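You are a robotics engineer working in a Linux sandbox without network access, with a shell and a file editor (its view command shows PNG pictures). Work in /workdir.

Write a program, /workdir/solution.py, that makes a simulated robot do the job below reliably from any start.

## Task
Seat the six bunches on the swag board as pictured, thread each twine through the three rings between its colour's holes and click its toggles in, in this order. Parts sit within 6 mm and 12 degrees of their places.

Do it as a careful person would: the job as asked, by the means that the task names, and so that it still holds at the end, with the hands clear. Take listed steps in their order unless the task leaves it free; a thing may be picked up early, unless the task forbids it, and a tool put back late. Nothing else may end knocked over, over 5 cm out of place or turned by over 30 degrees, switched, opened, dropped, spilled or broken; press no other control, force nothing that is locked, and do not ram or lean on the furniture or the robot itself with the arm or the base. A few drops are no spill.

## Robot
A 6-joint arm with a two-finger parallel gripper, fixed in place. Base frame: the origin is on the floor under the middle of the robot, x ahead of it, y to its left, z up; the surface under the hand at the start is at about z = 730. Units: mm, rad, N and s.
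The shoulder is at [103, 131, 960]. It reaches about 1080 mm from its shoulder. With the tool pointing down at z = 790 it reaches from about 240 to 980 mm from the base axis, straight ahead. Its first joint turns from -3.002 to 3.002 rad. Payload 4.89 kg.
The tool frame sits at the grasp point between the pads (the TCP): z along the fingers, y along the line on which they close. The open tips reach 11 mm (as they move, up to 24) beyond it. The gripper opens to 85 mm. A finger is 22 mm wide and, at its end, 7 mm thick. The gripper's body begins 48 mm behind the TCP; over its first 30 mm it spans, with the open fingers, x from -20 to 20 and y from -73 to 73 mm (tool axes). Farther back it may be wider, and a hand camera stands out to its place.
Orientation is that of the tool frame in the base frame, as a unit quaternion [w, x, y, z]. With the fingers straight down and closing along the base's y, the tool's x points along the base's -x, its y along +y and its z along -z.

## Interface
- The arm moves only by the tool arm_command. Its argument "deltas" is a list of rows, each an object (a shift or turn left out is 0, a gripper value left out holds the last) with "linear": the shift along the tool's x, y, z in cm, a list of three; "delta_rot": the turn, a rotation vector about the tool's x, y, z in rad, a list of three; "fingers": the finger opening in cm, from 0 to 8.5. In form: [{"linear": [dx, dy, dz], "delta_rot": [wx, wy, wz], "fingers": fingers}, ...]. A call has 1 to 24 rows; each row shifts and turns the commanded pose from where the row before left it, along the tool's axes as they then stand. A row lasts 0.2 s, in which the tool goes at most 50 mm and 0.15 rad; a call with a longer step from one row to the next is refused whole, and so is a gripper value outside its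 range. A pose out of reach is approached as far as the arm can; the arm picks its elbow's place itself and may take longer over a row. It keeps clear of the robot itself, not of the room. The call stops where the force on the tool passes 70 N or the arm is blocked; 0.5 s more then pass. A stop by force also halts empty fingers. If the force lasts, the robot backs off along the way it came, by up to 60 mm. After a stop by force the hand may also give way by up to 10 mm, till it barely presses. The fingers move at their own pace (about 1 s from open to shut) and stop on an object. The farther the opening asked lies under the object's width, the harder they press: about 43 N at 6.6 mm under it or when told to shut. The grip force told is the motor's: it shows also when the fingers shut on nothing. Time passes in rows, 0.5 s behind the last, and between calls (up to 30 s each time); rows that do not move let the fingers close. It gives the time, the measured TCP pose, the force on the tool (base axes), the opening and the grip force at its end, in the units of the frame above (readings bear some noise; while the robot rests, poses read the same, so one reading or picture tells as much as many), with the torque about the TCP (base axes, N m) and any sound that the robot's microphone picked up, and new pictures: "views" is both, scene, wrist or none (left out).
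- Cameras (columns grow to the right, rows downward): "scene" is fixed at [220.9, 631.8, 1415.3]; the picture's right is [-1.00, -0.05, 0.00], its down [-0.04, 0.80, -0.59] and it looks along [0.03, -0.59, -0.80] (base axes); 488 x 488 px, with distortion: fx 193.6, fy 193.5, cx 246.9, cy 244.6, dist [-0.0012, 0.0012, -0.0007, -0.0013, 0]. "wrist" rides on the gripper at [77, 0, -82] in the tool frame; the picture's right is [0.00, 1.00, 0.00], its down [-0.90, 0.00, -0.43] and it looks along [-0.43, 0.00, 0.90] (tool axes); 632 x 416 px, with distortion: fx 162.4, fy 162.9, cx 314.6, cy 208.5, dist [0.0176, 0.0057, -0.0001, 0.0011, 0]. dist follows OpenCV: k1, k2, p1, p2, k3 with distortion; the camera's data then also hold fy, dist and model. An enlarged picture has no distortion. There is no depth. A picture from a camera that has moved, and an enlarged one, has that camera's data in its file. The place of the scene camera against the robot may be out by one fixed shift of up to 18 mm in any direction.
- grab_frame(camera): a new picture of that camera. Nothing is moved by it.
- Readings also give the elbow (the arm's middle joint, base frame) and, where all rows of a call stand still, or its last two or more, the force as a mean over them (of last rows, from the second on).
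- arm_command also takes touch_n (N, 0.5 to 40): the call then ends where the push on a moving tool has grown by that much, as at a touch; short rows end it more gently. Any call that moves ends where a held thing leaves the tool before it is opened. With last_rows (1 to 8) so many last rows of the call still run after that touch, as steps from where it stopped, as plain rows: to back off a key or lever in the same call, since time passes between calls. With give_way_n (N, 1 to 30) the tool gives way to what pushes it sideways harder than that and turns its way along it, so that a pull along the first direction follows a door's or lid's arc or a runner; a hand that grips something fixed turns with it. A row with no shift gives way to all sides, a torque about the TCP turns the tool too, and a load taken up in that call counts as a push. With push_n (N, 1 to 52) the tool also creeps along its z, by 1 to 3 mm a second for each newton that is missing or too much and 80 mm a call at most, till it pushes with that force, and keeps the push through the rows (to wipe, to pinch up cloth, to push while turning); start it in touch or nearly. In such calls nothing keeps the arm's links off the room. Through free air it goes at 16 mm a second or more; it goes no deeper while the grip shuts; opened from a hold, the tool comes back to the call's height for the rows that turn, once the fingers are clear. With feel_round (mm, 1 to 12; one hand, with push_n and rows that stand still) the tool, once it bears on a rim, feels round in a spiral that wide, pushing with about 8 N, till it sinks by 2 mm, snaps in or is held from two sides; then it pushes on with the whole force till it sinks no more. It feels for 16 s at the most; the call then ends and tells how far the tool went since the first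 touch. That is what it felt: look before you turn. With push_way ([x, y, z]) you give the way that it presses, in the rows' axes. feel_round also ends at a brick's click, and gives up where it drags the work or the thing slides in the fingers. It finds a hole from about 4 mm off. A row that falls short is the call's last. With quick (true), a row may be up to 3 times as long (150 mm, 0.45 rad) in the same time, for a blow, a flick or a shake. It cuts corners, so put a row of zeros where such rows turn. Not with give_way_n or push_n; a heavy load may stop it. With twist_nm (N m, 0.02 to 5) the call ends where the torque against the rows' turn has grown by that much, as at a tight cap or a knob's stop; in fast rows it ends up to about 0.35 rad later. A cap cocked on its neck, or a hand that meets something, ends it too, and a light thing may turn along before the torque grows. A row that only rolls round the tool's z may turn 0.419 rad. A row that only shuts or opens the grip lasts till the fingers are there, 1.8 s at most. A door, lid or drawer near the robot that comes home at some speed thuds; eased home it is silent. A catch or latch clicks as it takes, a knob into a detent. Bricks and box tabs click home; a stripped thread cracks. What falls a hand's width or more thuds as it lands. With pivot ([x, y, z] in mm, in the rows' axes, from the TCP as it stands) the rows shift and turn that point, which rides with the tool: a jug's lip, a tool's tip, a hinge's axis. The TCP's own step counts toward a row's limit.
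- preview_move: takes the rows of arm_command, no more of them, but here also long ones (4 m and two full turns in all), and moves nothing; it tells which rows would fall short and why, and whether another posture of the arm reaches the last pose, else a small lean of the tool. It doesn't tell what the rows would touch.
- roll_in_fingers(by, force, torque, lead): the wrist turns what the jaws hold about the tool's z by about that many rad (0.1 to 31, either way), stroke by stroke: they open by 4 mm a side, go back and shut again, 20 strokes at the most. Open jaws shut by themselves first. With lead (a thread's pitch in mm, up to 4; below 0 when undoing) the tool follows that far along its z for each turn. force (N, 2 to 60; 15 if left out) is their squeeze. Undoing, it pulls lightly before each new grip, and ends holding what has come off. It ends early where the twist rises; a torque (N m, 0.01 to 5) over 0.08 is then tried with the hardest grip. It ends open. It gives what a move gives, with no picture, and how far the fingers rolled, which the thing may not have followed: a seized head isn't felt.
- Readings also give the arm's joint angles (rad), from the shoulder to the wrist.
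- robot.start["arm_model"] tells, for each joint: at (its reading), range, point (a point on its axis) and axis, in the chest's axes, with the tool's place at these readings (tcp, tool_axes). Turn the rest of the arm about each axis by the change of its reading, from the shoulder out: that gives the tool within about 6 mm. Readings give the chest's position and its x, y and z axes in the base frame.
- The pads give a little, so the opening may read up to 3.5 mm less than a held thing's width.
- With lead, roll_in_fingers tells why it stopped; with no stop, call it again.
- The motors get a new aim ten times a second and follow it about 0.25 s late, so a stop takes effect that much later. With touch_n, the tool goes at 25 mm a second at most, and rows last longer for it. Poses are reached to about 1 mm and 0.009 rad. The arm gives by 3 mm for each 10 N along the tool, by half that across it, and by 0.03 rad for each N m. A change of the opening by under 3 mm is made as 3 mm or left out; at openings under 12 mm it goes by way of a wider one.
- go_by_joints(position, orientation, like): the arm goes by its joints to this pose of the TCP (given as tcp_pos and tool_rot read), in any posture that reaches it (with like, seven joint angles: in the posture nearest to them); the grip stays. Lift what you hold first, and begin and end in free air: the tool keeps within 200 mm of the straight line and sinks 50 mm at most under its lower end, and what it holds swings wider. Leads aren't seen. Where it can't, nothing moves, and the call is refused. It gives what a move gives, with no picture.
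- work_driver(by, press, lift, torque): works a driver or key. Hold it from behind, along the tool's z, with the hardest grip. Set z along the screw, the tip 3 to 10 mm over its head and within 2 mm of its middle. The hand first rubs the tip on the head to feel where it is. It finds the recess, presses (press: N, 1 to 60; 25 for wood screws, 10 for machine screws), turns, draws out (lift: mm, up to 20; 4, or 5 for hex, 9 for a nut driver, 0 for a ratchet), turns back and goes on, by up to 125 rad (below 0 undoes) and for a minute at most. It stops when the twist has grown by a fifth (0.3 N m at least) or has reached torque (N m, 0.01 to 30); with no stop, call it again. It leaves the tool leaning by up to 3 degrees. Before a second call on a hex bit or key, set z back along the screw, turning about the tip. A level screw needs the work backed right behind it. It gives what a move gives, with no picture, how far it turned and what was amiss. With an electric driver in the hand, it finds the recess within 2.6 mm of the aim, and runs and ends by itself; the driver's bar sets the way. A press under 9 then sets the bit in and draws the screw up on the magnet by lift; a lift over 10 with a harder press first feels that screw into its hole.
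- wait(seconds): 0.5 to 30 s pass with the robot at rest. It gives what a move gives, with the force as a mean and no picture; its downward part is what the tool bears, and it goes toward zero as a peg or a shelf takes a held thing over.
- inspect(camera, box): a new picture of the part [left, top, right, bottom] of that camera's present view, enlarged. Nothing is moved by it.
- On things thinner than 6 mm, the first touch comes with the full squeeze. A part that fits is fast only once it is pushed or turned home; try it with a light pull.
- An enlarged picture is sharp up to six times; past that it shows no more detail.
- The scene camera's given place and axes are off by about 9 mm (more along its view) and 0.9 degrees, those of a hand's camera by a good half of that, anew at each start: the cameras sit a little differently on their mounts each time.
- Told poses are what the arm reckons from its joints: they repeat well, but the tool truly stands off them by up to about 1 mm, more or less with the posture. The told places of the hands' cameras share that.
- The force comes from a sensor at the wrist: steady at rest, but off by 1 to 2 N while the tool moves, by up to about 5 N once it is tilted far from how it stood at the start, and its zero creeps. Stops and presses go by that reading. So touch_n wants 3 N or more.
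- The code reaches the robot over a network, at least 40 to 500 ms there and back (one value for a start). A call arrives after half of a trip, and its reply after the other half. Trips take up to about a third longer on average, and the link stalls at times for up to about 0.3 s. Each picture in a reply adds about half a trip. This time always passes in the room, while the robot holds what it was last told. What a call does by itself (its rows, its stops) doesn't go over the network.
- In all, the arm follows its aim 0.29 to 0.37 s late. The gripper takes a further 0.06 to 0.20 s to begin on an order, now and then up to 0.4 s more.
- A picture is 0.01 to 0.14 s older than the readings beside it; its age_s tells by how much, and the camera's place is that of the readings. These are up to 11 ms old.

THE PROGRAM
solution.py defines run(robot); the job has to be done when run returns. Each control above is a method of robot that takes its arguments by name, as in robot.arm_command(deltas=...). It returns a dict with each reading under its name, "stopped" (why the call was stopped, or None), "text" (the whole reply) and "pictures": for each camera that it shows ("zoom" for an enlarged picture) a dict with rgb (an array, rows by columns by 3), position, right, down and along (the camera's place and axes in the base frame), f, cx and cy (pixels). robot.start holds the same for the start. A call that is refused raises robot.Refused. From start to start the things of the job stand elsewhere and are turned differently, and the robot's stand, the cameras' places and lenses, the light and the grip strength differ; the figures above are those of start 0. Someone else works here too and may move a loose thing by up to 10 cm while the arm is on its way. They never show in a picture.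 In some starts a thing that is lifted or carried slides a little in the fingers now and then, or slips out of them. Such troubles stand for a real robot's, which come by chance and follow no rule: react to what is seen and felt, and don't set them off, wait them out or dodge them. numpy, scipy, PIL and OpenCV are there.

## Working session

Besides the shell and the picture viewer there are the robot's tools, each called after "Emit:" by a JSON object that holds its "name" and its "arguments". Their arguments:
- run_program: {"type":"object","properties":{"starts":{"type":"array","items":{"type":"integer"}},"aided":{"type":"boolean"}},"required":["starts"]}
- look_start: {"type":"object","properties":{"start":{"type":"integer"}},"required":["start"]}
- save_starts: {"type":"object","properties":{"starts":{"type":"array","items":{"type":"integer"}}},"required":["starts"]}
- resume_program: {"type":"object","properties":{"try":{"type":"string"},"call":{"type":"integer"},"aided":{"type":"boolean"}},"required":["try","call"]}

Start 0 reads:
t: 0.0
tcp_pos: [560.3, -21.8, 1034.3]
tool_rot: [0.001, 0.001, 1.0, 0.0]
force: [0.0, 0.0, 0.0]
torque: [0.0, 0.0, 0.0]
opening: 85.2
grasp_force: 0.1
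joint angles: [-0.314, 0.014, 0.0, 1.84, 1.854, 1.571, -0.312]
elbow: [66.9, 5.1, 1384.8]
chest position: [-0.1, 0.1, 959.9]
chest axes: [[1.0, 0.0, 0.0], [0.0, 1.0, 0.0], [0.0, 0.0, 1.0]]
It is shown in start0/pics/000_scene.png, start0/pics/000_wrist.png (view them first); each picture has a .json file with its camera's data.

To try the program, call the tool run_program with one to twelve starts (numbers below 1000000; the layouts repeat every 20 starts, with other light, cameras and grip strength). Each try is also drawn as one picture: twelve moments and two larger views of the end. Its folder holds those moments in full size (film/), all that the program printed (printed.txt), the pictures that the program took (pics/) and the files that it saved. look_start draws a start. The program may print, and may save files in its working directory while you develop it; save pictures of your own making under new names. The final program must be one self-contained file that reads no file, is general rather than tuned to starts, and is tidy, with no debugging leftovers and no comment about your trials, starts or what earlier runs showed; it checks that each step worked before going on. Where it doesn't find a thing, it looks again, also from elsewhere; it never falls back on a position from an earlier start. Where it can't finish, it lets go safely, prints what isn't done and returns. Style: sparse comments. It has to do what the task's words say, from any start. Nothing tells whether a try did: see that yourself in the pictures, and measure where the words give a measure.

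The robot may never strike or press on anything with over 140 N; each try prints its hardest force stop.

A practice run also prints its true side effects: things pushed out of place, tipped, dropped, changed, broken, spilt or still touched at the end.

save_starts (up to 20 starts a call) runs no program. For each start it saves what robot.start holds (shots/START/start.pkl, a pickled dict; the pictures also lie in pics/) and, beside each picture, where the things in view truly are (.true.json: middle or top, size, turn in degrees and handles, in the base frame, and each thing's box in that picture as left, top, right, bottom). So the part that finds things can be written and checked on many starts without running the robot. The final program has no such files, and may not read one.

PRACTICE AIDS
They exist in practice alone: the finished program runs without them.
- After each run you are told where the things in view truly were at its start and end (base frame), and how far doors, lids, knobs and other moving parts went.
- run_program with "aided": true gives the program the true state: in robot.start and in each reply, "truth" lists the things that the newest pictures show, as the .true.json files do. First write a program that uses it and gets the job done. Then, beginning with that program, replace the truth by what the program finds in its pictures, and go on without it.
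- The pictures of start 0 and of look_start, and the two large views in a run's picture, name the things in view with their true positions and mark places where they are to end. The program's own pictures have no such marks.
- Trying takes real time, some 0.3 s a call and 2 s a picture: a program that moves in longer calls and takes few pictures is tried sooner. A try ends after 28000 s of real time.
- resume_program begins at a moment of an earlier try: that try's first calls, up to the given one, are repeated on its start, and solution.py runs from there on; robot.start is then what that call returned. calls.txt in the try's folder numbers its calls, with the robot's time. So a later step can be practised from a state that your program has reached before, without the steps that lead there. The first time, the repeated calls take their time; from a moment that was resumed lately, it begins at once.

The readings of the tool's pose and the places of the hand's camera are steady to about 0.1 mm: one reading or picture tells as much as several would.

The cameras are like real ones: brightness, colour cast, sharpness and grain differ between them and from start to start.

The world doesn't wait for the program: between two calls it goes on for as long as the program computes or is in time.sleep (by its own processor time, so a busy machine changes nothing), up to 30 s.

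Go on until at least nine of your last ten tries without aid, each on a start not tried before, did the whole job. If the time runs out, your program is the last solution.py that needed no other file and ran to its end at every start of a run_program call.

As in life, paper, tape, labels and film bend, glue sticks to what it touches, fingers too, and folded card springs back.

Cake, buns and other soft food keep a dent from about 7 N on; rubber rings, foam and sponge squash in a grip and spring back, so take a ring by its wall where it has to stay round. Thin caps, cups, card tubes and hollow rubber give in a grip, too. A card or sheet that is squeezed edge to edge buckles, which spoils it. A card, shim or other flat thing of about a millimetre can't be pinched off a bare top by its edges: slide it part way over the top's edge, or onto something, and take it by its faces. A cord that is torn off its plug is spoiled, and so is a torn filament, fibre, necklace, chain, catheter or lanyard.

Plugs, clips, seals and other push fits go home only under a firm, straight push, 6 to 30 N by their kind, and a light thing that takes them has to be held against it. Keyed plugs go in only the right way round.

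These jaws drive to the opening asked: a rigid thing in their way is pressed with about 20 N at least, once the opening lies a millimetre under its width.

```bash
cd /workdir; ls -laR . | head -50; cat start0/pics/*.json; nproc; free -g; python3 -c "import numpy, scipy, cv2, PIL; print(numpy.__version__, scipy.__version__, cv2.__version__, PIL.__version__)"; python3 --version
```

```text
.:
total 16
drwxr-xr-x  4 agent agent 4096 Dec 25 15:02 .
drwxr-xr-x 22 root  root  4096 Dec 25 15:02 ..
drwxr-xr-x  2 agent agent 4096 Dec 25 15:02 pics
drwxr-xr-x  3 agent agent 4096 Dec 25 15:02 start0

./pics:
total 8
drwxr-xr-x 2 agent agent 4096 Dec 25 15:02 .
drwxr-xr-x 4 agent agent 4096 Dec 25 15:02 ..

./start0:
total 12
drwxr-xr-x 3 agent agent 4096 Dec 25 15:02 .
drwxr-xr-x 4 agent agent 4096 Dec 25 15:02 ..
drwxr-xr-x 2 agent agent 4096 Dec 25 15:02 pics

./start0/pics:
total 792
drwxr-xr-x 2 agent agent   4096 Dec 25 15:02 .
drwxr-xr-x 3 agent agent   4096 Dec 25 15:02 ..
-rw-r--r-- 1 agent agent    276 Jan  1  1970 000_scene.json
-rw-r--r-- 1 agent agent 384017 Jan  1  1970 000_scene.png
-rw-r--r-- 1 agent agent    273 Jan  1  1970 000_wrist.json
-rw-r--r-- 1 agent agent 407669 Jan  1  1970 000_wrist.png
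{"position": [220.9, 631.8, 1415.3], "right": [-0.9987, -0.0515, 0.0], "down": [-0.0414, 0.8029, -0.5947], "along": [0.0306, -0.5939, -0.804], "f": 193.6, "cx": 246.9, "cy": 244.6, "fy": 193.5, "dist": [-0.0012, 0.0012, -0.0007, -0.0013, 0], "model": "radial", "age_s": 0.115}{"position": [482.6, -21.0, 1115.8], "right": [0.0007, 1.0, -0.0003], "down": [0.9026, -0.0006, 0.4306], "along": [0.4306, -0.0005, -0.9026], "f": 162.4, "cx": 314.6, "cy": 208.5, "fy": 162.9, "dist": [0.0176, 0.0057, -0.0001, 0.0011, 0], "model": "radial", "age_s": 0.041}2
               total        used        free      shared  buff/cache   available
Mem:               3           0           3           0           0           3
Swap:              0           0           0
2.3.5 1.16.1 4.12.0 12.3.0
Python 3.13.15
```

View /workdir/start0/pics/000_scene.png

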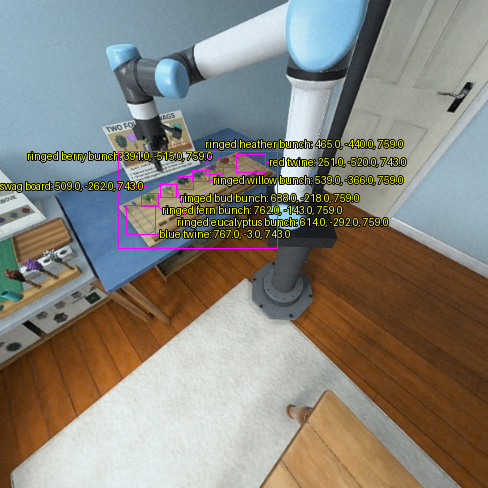

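View /workdir/start0/pics/000_wrist.png

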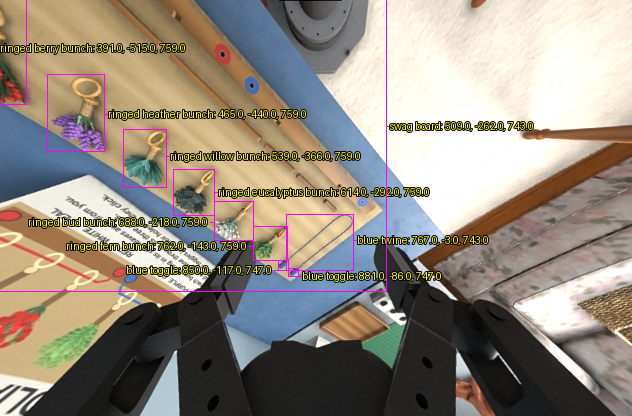

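Emit:
{"name": "save_starts", "arguments": {"starts": [0,1,2,3,4,5,6,7,8,9,10,11,12,13,14,15,16,17,18,19]}}

```text
shots/0: start.pkl, pics/000_scene.true.json, pics/000_wrist.true.json
shots/1: start.pkl, pics/000_scene.true.json, pics/000_wrist.true.json
shots/2: start.pkl, pics/000_scene.true.json, pics/000_wrist.true.json
shots/3: start.pkl, pics/000_scene.true.json, pics/000_wrist.true.json
shots/4: start.pkl, pics/000_scene.true.json, pics/000_wrist.true.json
shots/5: start.pkl, pics/000_scene.true.json, pics/000_wrist.true.json
shots/6: start.pkl, pics/000_scene.true.json, pics/000_wrist.true.json
shots/7: start.pkl, pics/000_scene.true.json, pics/000_wrist.true.json
shots/8: start.pkl, pics/000_scene.true.json, pics/000_wrist.true.json
shots/9: start.pkl, pics/000_scene.true.json, pics/000_wrist.true.json
shots/10: start.pkl, pics/000_scene.true.json, pics/000_wrist.true.json
shots/11: start.pkl, pics/000_scene.true.json, pics/000_wrist.true.json
shots/12: start.pkl, pics/000_scene.true.json, pics/000_wrist.true.json
shots/13: start.pkl, pics/000_scene.true.json, pics/000_wrist.true.json
shots/14: start.pkl, pics/000_scene.true.json, pics/000_wrist.true.json
shots/15: start.pkl, pics/000_scene.true.json, pics/000_wrist.true.json
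shots/16: start.pkl, pics/000_scene.true.json, pics/000_wrist.true.json
shots/17: start.pkl, pics/000_scene.true.json, pics/000_wrist.true.json
shots/18: start.pkl, pics/000_scene.true.json, pics/000_wrist.true.json
shots/19: start.pkl, pics/000_scene.true.json, pics/000_wrist.true.json
```

Emit:
{"name": "look_start", "arguments": {"start": 1}}

```text
t: 0.0
tcp_pos: [174.8, -561.7, 1061.7]
tool_rot: [0.0, 0.0, 1.0, 0.0]
force: [0.0, 0.0, 0.0]
torque: [0.0, 0.0, 0.0]
opening: 85.2
grasp_force: 0.1
joint angles: [-1.606, 0.171, 0.0, 1.592, 1.765, 1.571, -1.606]
elbow: [64.2, -73.0, 1378.9]
chest position: [0.2, 0.0, 960.1]
chest axes: [[1.0, 0.0, 0.0], [0.0, 1.0, 0.0], [0.0, 0.0, 1.0]]
pictures: runs/002_start1/pics/000_scene.png, runs/002_start1/pics/000_wrist.png
```

```bash
cd /workdir; ls -R shots/0 runs; cat shots/0/pics/000_wrist.true.json; echo; cat shots/0/pics/000_scene.true.json; python3 -c "
import pickle
s=pickle.load(open('shots/0/start.pkl','rb'))
for k,v in s.items():
    if k=='pictures':
        for c,p in v.items():
            print(c,{a:(b if a!='rgb' else b.shape) for a,b in p.items()})
    else: print(k,v)
"
```

```text
runs:
002_start1

runs/002_start1:
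pics

runs/002_start1/pics:
000_scene.json
000_scene.png
000_wrist.json
000_wrist.png

shots/0:
pics
start.pkl

shots/0/pics:
000_scene.json
000_scene.png
000_scene.true.json
000_wrist.json
000_wrist.png
000_wrist.true.json
{"time_s": 0.0, "things": [{"name": "ringed willow bunch", "centre": [539.0, -366.0, 759.0], "size": [74.0, 144.0, 37.0], "yaw": 45.0, "tilt": 0, "foot_top_z": [741.0, 778.0], "box": [123, 129, 166, 187]}, {"name": "ringed bud bunch", "centre": [688.0, -218.0, 759.0], "size": [74.0, 144.0, 37.0], "yaw": 45.0, "tilt": 0, "foot_top_z": [741.0, 778.0], "box": [214, 201, 253, 240]}, {"name": "ringed berry bunch", "centre": [391.0, -515.0, 759.0], "size": [74.0, 144.0, 37.0], "yaw": 45.0, "tilt": 0, "foot_top_z": [741.0, 778.0], "box": [-52, -13, 26, 104]}, {"name": "ringed fern bunch", "centre": [762.0, -143.0, 759.0], "size": [74.0, 144.0, 37.0], "yaw": 45.0, "tilt": 0, "foot_top_z": [741.0, 778.0], "box": [253, 226, 287, 260]}, {"name": "ringed heather bunch", "centre": [465.0, -440.0, 759.0], "size": [74.0, 144.0, 37.0], "yaw": 45.0, "tilt": 0, "foot_top_z": [741.0, 778.0], "box": [47, 74, 104, 151]}, {"name": "ringed eucalyptus bunch", "centre": [614.0, -292.0, 759.0], "size": [74.0, 144.0, 37.0], "yaw": 45.0, "tilt": 0, "foot_top_z": [741.0, 778.0], "box": [173, 169, 214, 215]}, {"name": "red twine", "centre": [251.0, -520.0, 743.0], "corners": [[351.0, -588.0, 747.0], [190.0, -436.0, 742.0], [167.0, -458.0, 742.0], [320.0, -619.0, 747.0]], "top_z": 748.0}, {"name": "blue twine", "centre": [767.0, -3.0, 743.0], "corners": [[867.0, -72.0, 747.0], [706.0, 81.0, 742.0], [683.0, 58.0, 742.0], [836.0, -103.0, 747.0]], "top_z": 748.0, "box": [286, 214, 353, 270]}, {"name": "blue toggle", "centre": [881.0, -86.0, 747.0], "size": [15.0, 13.0, 41.0], "yaw": 45.0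, "tilt": 90, "foot_top_z": [741.0, 754.0], "box": [288, 268, 298, 276]}, {"name": "blue toggle", "centre": [850.0, -117.0, 747.0], "size": [15.0, 13.0, 41.0], "yaw": 45.0, "tilt": 90, "foot_top_z": [741.0, 754.0], "box": [278, 260, 288, 270]}, {"name": "swag board", "centre": [509.0, -262.0, 743.0], "size": [820.0, 360.0, 27.0], "yaw": 45.0, "tilt": 0, "foot_top_z": [730.0, 757.0], "box": [-58, -37, 386, 291]}]}
{"time_s": 0.0, "things": [{"name": "ringed willow bunch", "centre": [539.0, -366.0, 759.0], "size": [74.0, 144.0, 37.0], "yaw": 45.0, "tilt": 0, "foot_top_z": [741.0, 778.0], "box": [192, 170, 209, 181]}, {"name": "ringed bud bunch", "centre": [688.0, -218.0, 759.0], "size": [74.0, 144.0, 37.0], "yaw": 45.0, "tilt": 0, "foot_top_z": [741.0, 778.0], "box": [160, 184, 176, 197]}, {"name": "ringed berry bunch", "centre": [391.0, -515.0, 759.0], "size": [74.0, 144.0, 37.0], "yaw": 45.0, "tilt": 0, "foot_top_z": [741.0, 778.0], "box": [219, 157, 236, 167]}, {"name": "ringed fern bunch", "centre": [762.0, -143.0, 759.0], "size": [74.0, 144.0, 37.0], "yaw": 45.0, "tilt": 0, "foot_top_z": [741.0, 778.0], "box": [141, 193, 158, 206]}, {"name": "ringed heather bunch", "centre": [465.0, -440.0, 759.0], "size": [74.0, 144.0, 37.0], "yaw": 45.0, "tilt": 0, "foot_top_z": [741.0, 778.0], "box": [205, 163, 223, 174]}, {"name": "ringed eucalyptus bunch", "centre": [614.0, -292.0, 759.0], "size": [74.0, 144.0, 37.0], "yaw": 45.0, "tilt": 0, "foot_top_z": [741.0, 778.0], "box": [177, 176, 193, 189]}, {"name": "red twine", "centre": [251.0, -520.0, 743.0], "corners": [[351.0, -588.0, 747.0], [190.0, -436.0, 742.0], [167.0, -458.0, 742.0], [320.0, -619.0, 747.0]], "top_z": 748.0, "box": [236, 154, 265, 172]}, {"name": "blue twine", "centre": [767.0, -3.0, 743.0], "corners": [[867.0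, -72.0, 747.0], [706.0, 81.0, 742.0], [683.0, 58.0, 742.0], [836.0, -103.0, 747.0]], "top_z": 748.0, "box": [126, 205, 155, 234]}, {"name": "blue toggle", "centre": [881.0, -86.0, 747.0], "size": [15.0, 13.0, 41.0], "yaw": 45.0, "tilt": 90, "foot_top_z": [741.0, 754.0]}, {"name": "blue toggle", "centre": [850.0, -117.0, 747.0], "size": [15.0, 13.0, 41.0], "yaw": 45.0, "tilt": 90, "foot_top_z": [741.0, 754.0]}, {"name": "swag board", "centre": [509.0, -262.0, 743.0], "size": [820.0, 360.0, 27.0], "yaw": 45.0, "tilt": 0, "foot_top_z": [730.0, 757.0], "box": [118, 151, 277, 248]}]}stopped None
text t: 0.0
tcp_pos: [560.3, -21.8, 1034.3]
tool_rot: [0.001, 0.001, 1.0, 0.0]
force: [0.0, 0.0, 0.0]
torque: [0.0, 0.0, 0.0]
opening: 85.2
grasp_force: 0.1
joint angles: [-0.314, 0.014, 0.0, 1.84, 1.854, 1.571, -0.312]
elbow: [66.9, 5.1, 1384.8]
chest position: [-0.1, 0.1, 959.9]
chest axes: [[1.0, 0.0, 0.0], [0.0, 1.0, 0.0], [0.0, 0.0, 1.0]]
t 0.0
tcp_pos [560.3, -21.8, 1034.3]
tool_rot [0.001, 0.001, 1.0, 0.0]
force [0.0, 0.0, 0.0]
torque [0.0, 0.0, 0.0]
opening 85.2
grasp_force 0.1
joint angles [-0.314, 0.014, 0.0, 1.84, 1.854, 1.571, -0.312]
elbow [66.9, 5.1, 1384.8]
chest position [-0.1, 0.1, 959.9]
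chest axes [[1.0, 0.0, 0.0], [0.0, 1.0, 0.0], [0.0, 0.0, 1.0]]
scene {'position': array([ 220.9,  631.8, 1415.3]), 'right': array([-0.9987, -0.0515,  0.    ]), 'down': array([-0.0414,  0.8029, -0.5947]), 'along': array([ 0.0306, -0.5939, -0.804 ]), 'f': 193.6, 'cx': 246.9, 'cy': 244.6, 'fy': 193.5, 'dist': array([-0.0012,  0.0012, -0.0007, -0.0013,  0.    ]), 'model': 'radial', 'age_s': 0.115, 'rgb': (488, 488, 3)}
wrist {'position': array([ 482.6,  -21. , 1115.8]), 'right': array([ 7.e-04,  1.e+00, -3.e-04]), 'down': array([ 9.026e-01, -6.000e-04,  4.306e-01]), 'along': array([ 4.306e-01, -5.000e-04, -9.026e-01]), 'f': 162.4, 'cx': 314.6, 'cy': 208.5, 'fy': 162.9, 'dist': array([ 0.0176,  0.0057, -0.0001,  0.0011,  0.    ]), 'model': 'radial', 'age_s': 0.041, 'rgb': (416, 632, 3)}
arm_model {'at': [-0.31416, 0.01309, 0.0, 1.83905, 1.85371, 1.5708, -0.31276], 'range': [[-2.96706, 2.96706], [-1.65806, 1.95477], [0.0, 0.0], [0.03491, 2.86234], [-1.15192, 4.76475], [-2.96706, 2.96706], [-3.05433, 3.05433]], 'point': [[60.0, 0.0, 0.0], [102.6, 131.2, 0.0], [102.6, 131.2, 0.0], [67.5, 4.9, 425.0], [425.6, -111.4, 316.1], [464.9, 9.4, 316.1], [560.1, -21.6, 216.3]], 'axis': [[0.0, 0.0, 1.0], [0.309, 0.9511, 0.0], [0.0, 0.0, 0.0], [0.309, 0.9511, 0.0], [-0.309, -0.9511, 0.0], [-0.9511, 0.309, -0.0015], [0.0014, -0.0005, -1.0]], 'slides': [False, False, False, False, False, False, False], 'tcp': [560.3, -21.7, 74.2], 'tool_axes': [[-1.0, 0.0013, -0.0014], [0.0013, 1.0, -0.0005], [0.0014, -0.0005, -1.0]]}
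```

View /workdir/runs/002_start1/pics/000_scene.png

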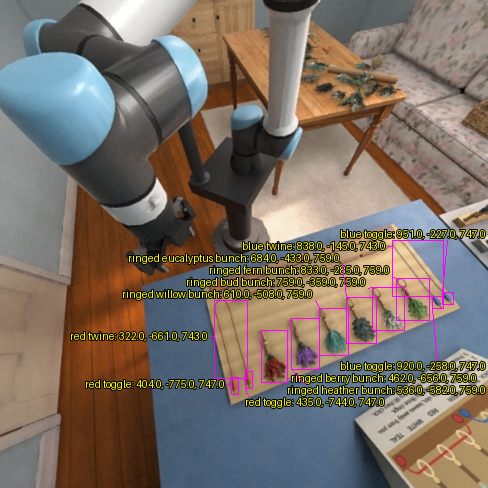

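View /workdir/runs/002_start1/pics/000_wrist.png

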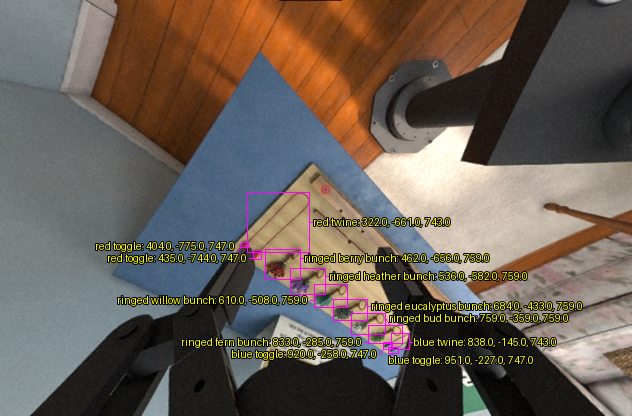

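```bash
cd /workdir; python3 -c "
import pickle,json,numpy as np,cv2
ims=[];ws=[]
for i in range(20):
    s=pickle.load(open(f'shots/{i}/start.pkl','rb'))
    th={}
    for c in ('scene','wrist'):
        for t in json.load(open(f'shots/{i}/pics/000_{c}.true.json'))['things']:
            th.setdefault(t['name'],t)
    b=th['swag board']
    a=np.radians(b['yaw']);R=np.array([[np.cos(a),np.sin(a)],[-np.sin(a),np.cos(a)]])
    print(i,s['tcp_pos'],s['tool_rot'],b['centre'],b['yaw'],b['size'], s['pictures']['scene']['position'], s['pictures']['scene']['f'],s['pictures']['wrist']['f'],s['pictures']['wrist']['rgb'].shape,s['pictures']['scene']['rgb'].shape)
    print('    ',[(n.replace('ringed ','').replace(' bunch',''),np.round(R@(np.array(t['centre'][:2])-b['centre'][:2])).tolist(),t.get('yaw')) for n,t in th.items() if n!='swag board'])
    ims.append(cv2.resize(s['pictures']['scene']['rgb'],(400,400)));ws.append(cv2.resize(s['pictures']['wrist']['rgb'],(474,312)))
cv2.imwrite('pics/m_scene.png',np.vstack([np.hstack(ims[i*5:i*5+5]) for i in range(4)])[:,:,::-1])
cv2.imwrite('pics/m_wrist.png',np.vstack([np.hstack(ws[i*4:i*4+4]) for i in range(5)])[:,:,::-1])
"
```

```text
0 [560.3, -21.8, 1034.3] [0.001, 0.001, 1.0, 0.0] [509.0, -262.0, 743.0] 45.0 [820.0, 360.0, 27.0] [ 220.9  631.8 1415.3] 193.6 162.4 (416, 632, 3) (488, 488, 3)
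     [('willow', [-52.0, -95.0], 45.0), ('bud', [158.0, -95.0], 45.0), ('berry', [-262.0, -95.0], 45.0), ('fern', [263.0, -95.0], 45.0), ('heather', [-157.0, -95.0], 45.0), ('eucalyptus', [53.0, -95.0], 45.0), ('red twine', [-365.0, -0.0], None), ('blue twine', [366.0, 1.0], None), ('blue toggle', [387.0, -139.0], 45.0)]Traceback (most recent call last):
  File "<string>", line 10, in <module>
    b=th['swag board']
      ~~^^^^^^^^^^^^^^
KeyError: 'swag board'
```

View /workdir/pics/m_scene.png

```text
The path /workdir/pics/m_scene.png does not exist. Please provide a valid path.
```

View /workdir/pics/m_wrist.png

```text
The path /workdir/pics/m_wrist.png does not exist. Please provide a valid path.
```

```bash
cd /workdir; python3 -c "
import pickle,json,numpy as np,cv2
ims=[];ws=[]
for i in range(20):
    s=pickle.load(open(f'shots/{i}/start.pkl','rb'))
    th={}
    for c in ('scene','wrist'):
        for t in json.load(open(f'shots/{i}/pics/000_{c}.true.json'))['things']:
            th.setdefault(t['name'],t)
    b=th.get('swag board',None)
    w=th.get('ringed willow bunch')
    a=np.radians(w['yaw']);R=np.array([[np.cos(a),np.sin(a)],[-np.sin(a),np.cos(a)]])
    c=np.array(w['centre'][:2])-R.T@np.array([-52.5,-95])
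    print(i,s['tcp_pos'],s['tool_rot'],b and b['centre'],np.round(c),w['yaw'],w['centre'][2], s['pictures']['scene']['position'], s['pictures']['scene']['f'],s['pictures']['wrist']['f'],s['pictures']['wrist']['rgb'].shape,s['pictures']['scene']['rgb'].shape)
    print('    ',[(n.replace('ringed ','').replace(' bunch','')[:5],*np.round(R@(np.array(t['centre'][:2])-c)).astype(int).tolist()) for n,t in th.items() if n!='swag board'])
    ims.append(cv2.resize(s['pictures']['scene']['rgb'],(400,400)));ws.append(cv2.resize(s['pictures']['wrist']['rgb'],(474,312)))
cv2.imwrite('pics/m_scene.png',np.vstack([np.hstack(ims[i*5:i*5+5]) for i in range(4)])[:,:,::-1])
cv2.imwrite('pics/m_wrist.png',np.vstack([np.hstack(ws[i*4:i*4+4]) for i in range(5)])[:,:,::-1])
"
```

```text
0 [560.3, -21.8, 1034.3] [0.001, 0.001, 1.0, 0.0] [509.0, -262.0, 743.0] [ 509. -262.] 45.0 759.0 [ 220.9  631.8 1415.3] 193.6 162.4 (416, 632, 3) (488, 488, 3)
     [('willo', -52, -95), ('bud', 158, -96), ('berry', -263, -96), ('fern', 263, -95), ('heath', -157, -95), ('eucal', 53, -96), ('red t', -365, 0), ('blue ', 365, 0), ('blue ', 387, -139)]
1 [174.8, -561.7, 1061.7] [0.0, 0.0, 1.0, 0.0] None [ 580. -404.] 45.0 759.0 [ 393.9 -638.  1412.3] 192.0 162.4 (416, 632, 3) (488, 488, 3)
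     [('willo', -53, -95), ('bud', 158, -95), ('berry', -262, -95), ('fern', 263, -95), ('heath', -157, -95), ('eucal', 53, -94), ('red t', -364, 0), ('red t', -387, -138), ('blue ', 365, 0), ('blue ', 387, -137)]
2 [553.8, -281.9, 997.0] [0.0, 0.0, 1.0, 0.0] [403.0, -368.0, 743.0] [ 403. -368.] 45.0 759.0 [  56.8 -637.1 1412.8] 227.6 162.4 (416, 632, 3) (488, 488, 3)
     [('willo', -52, -95), ('bud', 158, -96), ('berry', -263, -96), ('fern', 263, -95), ('heath', -157, -95), ('eucal', 53, -96), ('red t', -365, 0), ('red t', -387, -138), ('blue ', 365, 0), ('blue ', 387, -139), ('swag ', 81, -390)]
3 [514.0, 118.3, 1072.6] [0.0, 0.0, 1.0, 0.0] [495.0, -25.0, 743.0] [495. -25.] 90.0 759.0 [ 235.1 -486.7 1416.7] 238.5 162.4 (416, 632, 3) (488, 488, 3)
     [('willo', -52, -95), ('bud', 158, -95), ('berry', -262, -95), ('fern', 264, -95), ('heath', -156, -95), ('eucal', 54, -95), ('red t', -364, 0), ('red t', -386, -138), ('blue ', 366, 0), ('blue ', 388, -138)]
4 [434.2, -127.4, 1021.2] [0.0, 0.0, 1.0, 0.0] [580.0, -332.0, 743.0] [ 580. -333.] 45.0 759.0 [ 236.7 -493.  1255.1] 194.5 162.4 (416, 632, 3) (488, 488, 3)
     [('willo', -53, -95), ('bud', 158, -95), ('berry', -262, -95), ('fern', 263, -95), ('heath', -157, -95), ('eucal', 53, -94), ('red t', -364, 0), ('red t', -387, -138), ('blue ', 365, 0), ('blue ', 387, -137)]
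5 [597.1, -186.7, 1021.3] [0.001, 0.0, 1.0, 0.0] [474.0, -368.0, 743.0] [ 474. -368.] 45.0 759.0 [ 401.4 -637.3 1412. ] 212.1 162.4 (416, 632, 3) (488, 488, 3)
     [('willo', -52, -95), ('bud', 158, -95), ('berry', -262, -95), ('fern', 263, -95), ('heath', -157, -95), ('eucal', 52, -95), ('red t', -365, 0), ('red t', -387, -138), ('blue ', 365, 0), ('blue ', 387, -138)]
6 [206.5, -453.9, 1042.0] [0.0, 0.001, 1.0, 0.0] [509.0, -332.0, 743.0] [ 509. -333.] 45.0 759.0 [ 399.4  621.2 1429. ] 209.6 162.4 (416, 632, 3) (488, 488, 3)
     [('willo', -52, -95), ('bud', 158, -95), ('berry', -262, -95), ('fern', 263, -95), ('heath', -157, -95), ('eucal', 53, -96), ('red t', -364, 0), ('red t', -387, -138), ('blue ', 365, 0), ('blue ', 387, -139)]
7 [560.7, -283.5, 1029.4] [0.0, -0.001, 1.0, -0.001] [474.0, -368.0, 743.0] [ 474. -368.] 45.0 759.0 [ 409.3  621.8 1271.7] 184.6 162.4 (416, 632, 3) (488, 488, 3)
     [('willo', -52, -95), ('bud', 157, -95), ('berry', -263, -95), ('fern', 263, -95), ('heath', -157, -95), ('eucal', 52, -95), ('red t', -365, 0), ('red t', -387, -138), ('blue ', 365, 0), ('blue ', 387, -138)]
8 [250.2, -495.2, 983.3] [0.0, 0.0, 1.0, 0.0] [544.0, -438.0, 743.0] [ 545. -439.] 45.0 759.0 [ 406.4  477.1 1260.4] 221.1 162.4 (416, 632, 3) (488, 488, 3)
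     [('willo', -53, -95), ('bud', 158, -94), ('berry', -263, -94), ('fern', 277, -106), ('heath', -158, -94), ('eucal', 52, -95), ('red t', -365, 1), ('red t', -387, -138), ('blue ', 365, 1), ('blue ', 387, -138)]
9 [445.2, -79.7, 1046.0] [0.0, 0.0, 1.0, 0.0] None [ 580. -403.] 45.0 759.0 [  69.  -637.2 1259.4] 201.1 162.4 (416, 632, 3) (488, 488, 3)
     [('willo', -53, -95), ('bud', 158, -96), ('berry', -263, -96), ('fern', 263, -95), ('heath', -158, -96), ('eucal', 52, -95), ('red t', -365, 0), ('red t', -387, -138), ('blue ', 365, 0), ('blue ', 387, -138)]
10 [563.2, 89.4, 1054.3] [0.0, 0.0, 1.0, 0.0] [495.0, 125.0, 743.0] [495. 124.] 90.0 759.0 [ 219.4 -630.6 1416.1] 202.1 162.4 (416, 632, 3) (488, 488, 3)
     [('willo', -52, -95), ('bud', 158, -95), ('berry', -262, -95), ('fern', 264, -95), ('heath', -156, -95), ('eucal', 54, -95), ('red t', -364, 0), ('red t', -386, -138), ('blue ', 366, 0), ('blue ', 388, -138), ('swag ', -69, -373)]
11 [519.4, -306.4, 1026.2] [-0.001, 0.0, 1.0, 0.0] [403.0, -368.0, 743.0] [ 403. -368.] 45.0 759.0 [ 397.5  473.8 1264. ] 236.8 162.4 (416, 632, 3) (488, 488, 3)
     [('willo', -52, -95), ('bud', 158, -96), ('berry', -263, -96), ('fern', 263, -95), ('heath', -157, -95), ('eucal', 53, -96), ('red t', -365, 0), ('red t', -343, -138), ('blue ', 365, 0), ('blue ', 387, -139), ('swag ', 59, -372)]
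12 [465.9, -90.3, 1028.3] [0.0, -0.002, 1.0, -0.001] [545.0, -367.0, 743.0] [ 545. -368.] 45.0 759.0 [ 233.6  476.  1266.4] 196.4 162.4 (416, 632, 3) (488, 488, 3)
     [('willo', -53, -95), ('bud', 158, -94), ('berry', -263, -94), ('fern', 263, -95), ('heath', -157, -95), ('eucal', 52, -95), ('red t', -365, 0), ('red t', -343, -138), ('blue ', 365, 0), ('blue ', 387, -138)]
13 [578.1, -77.5, 1007.6] [0.0, 0.0, 1.0, 0.0] [438.0, -332.0, 743.0] [ 439. -333.] 45.0 759.0 [ 408.8  622.9 1268.3] 207.1 162.4 (416, 632, 3) (488, 488, 3)
     [('willo', -52, -95), ('bud', 158, -94), ('berry', -263, -94), ('fern', 262, -94), ('heath', -158, -94), ('eucal', 52, -95), ('red t', -365, 1), ('blue ', 365, 1), ('blue ', 387, -138), ('bud p', 683, 93)]
14 [374.4, -292.5, 1007.5] [0.0, 0.001, 1.0, 0.001] [439.0, -403.0, 743.0] [ 439. -403.] 45.0 759.0 [ 402.   474.8 1262.5] 255.6 162.4 (416, 632, 3) (488, 488, 3)
     [('willo', -52, -95), ('bud', 157, -95), ('berry', -263, -95), ('fern', 262, -94), ('heath', -158, -96), ('eucal', 52, -95), ('red t', -366, 0), ('red t', -387, -138), ('blue ', 364, 0), ('blue ', 387, -138)]
15 [501.7, -45.3, 969.4] [0.0, -0.001, 1.0, 0.0] [580.0, -403.0, 743.0] [ 580. -403.] 45.0 759.0 [  66.7 -639.8 1416.3] 222.5 162.4 (416, 632, 3) (488, 488, 3)
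     [('willo', -53, -95), ('bud', 158, -96), ('berry', -263, -96), ('fern', 263, -95), ('heath', -158, -96), ('eucal', 52, -95), ('red t', -365, 0), ('red t', -387, -138), ('blue ', 365, 0), ('blue ', 387, -138)]
16 [231.0, -376.5, 1056.4] [0.0, 0.0, 1.0, 0.0] [544.0, -297.0, 743.0] [ 545. -297.] 45.0 759.0 [ 407.9  621.3 1272.4] 243.2 162.4 (416, 632, 3) (488, 488, 3)
     [('willo', -53, -95), ('bud', 157, -95), ('berry', -257, -142), ('fern', 261, -95), ('heath', -159, -95), ('eucal', 52, -95), ('red t', -366, 0), ('red t', -387, -138), ('blue ', 364, 0), ('blue ', 387, -138)]
17 [560.6, -9.7, 1067.0] [0.0, 0.0, 1.0, 0.0] None [ 509. -333.] 45.0 759.0 [  69.8 -493.9 1257.2] 171.6 162.4 (416, 632, 3) (488, 488, 3)
     [('willo', -52, -95), ('bud', 158, -95), ('berry', -262, -95), ('fern', 263, -95), ('heath', -157, -95), ('eucal', 53, -96), ('red t', -364, 0), ('red t', -387, -138), ('blue ', 365, 0), ('blue ', 387, -139)]
18 [4.5, -560.2, 1046.9] [0.0, 0.0, 1.0, 0.0] None [ 509. -333.] 45.0 759.0 [  59.9 -634.2 1415.5] 218.3 162.4 (416, 632, 3) (488, 488, 3)
     [('willo', -52, -95), ('bud', 158, -95), ('berry', -262, -95), ('fern', 282, -162), ('heath', -157, -95), ('eucal', 53, -96), ('red t', -364, 0), ('red t', -387, -138), ('blue ', 365, 0), ('blue ', 387, -139)]
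19 [468.3, -253.1, 1049.8] [0.0, 0.0, 1.0, 0.0] [474.0, -297.0, 743.0] [ 474. -297.] 45.0 759.0 [ 399.4  624.7 1262.5] 236.0 162.4 (416, 632, 3) (488, 488, 3)
     [('willo', -52, -95), ('bud', 157, -95), ('berry', -263, -95), ('fern', 262, -96), ('heath', -158, -96), ('eucal', 52, -95), ('red t', -365, 0), ('red t', -387, -138), ('blue ', 365, 0), ('blue ', 387, -138)]
```

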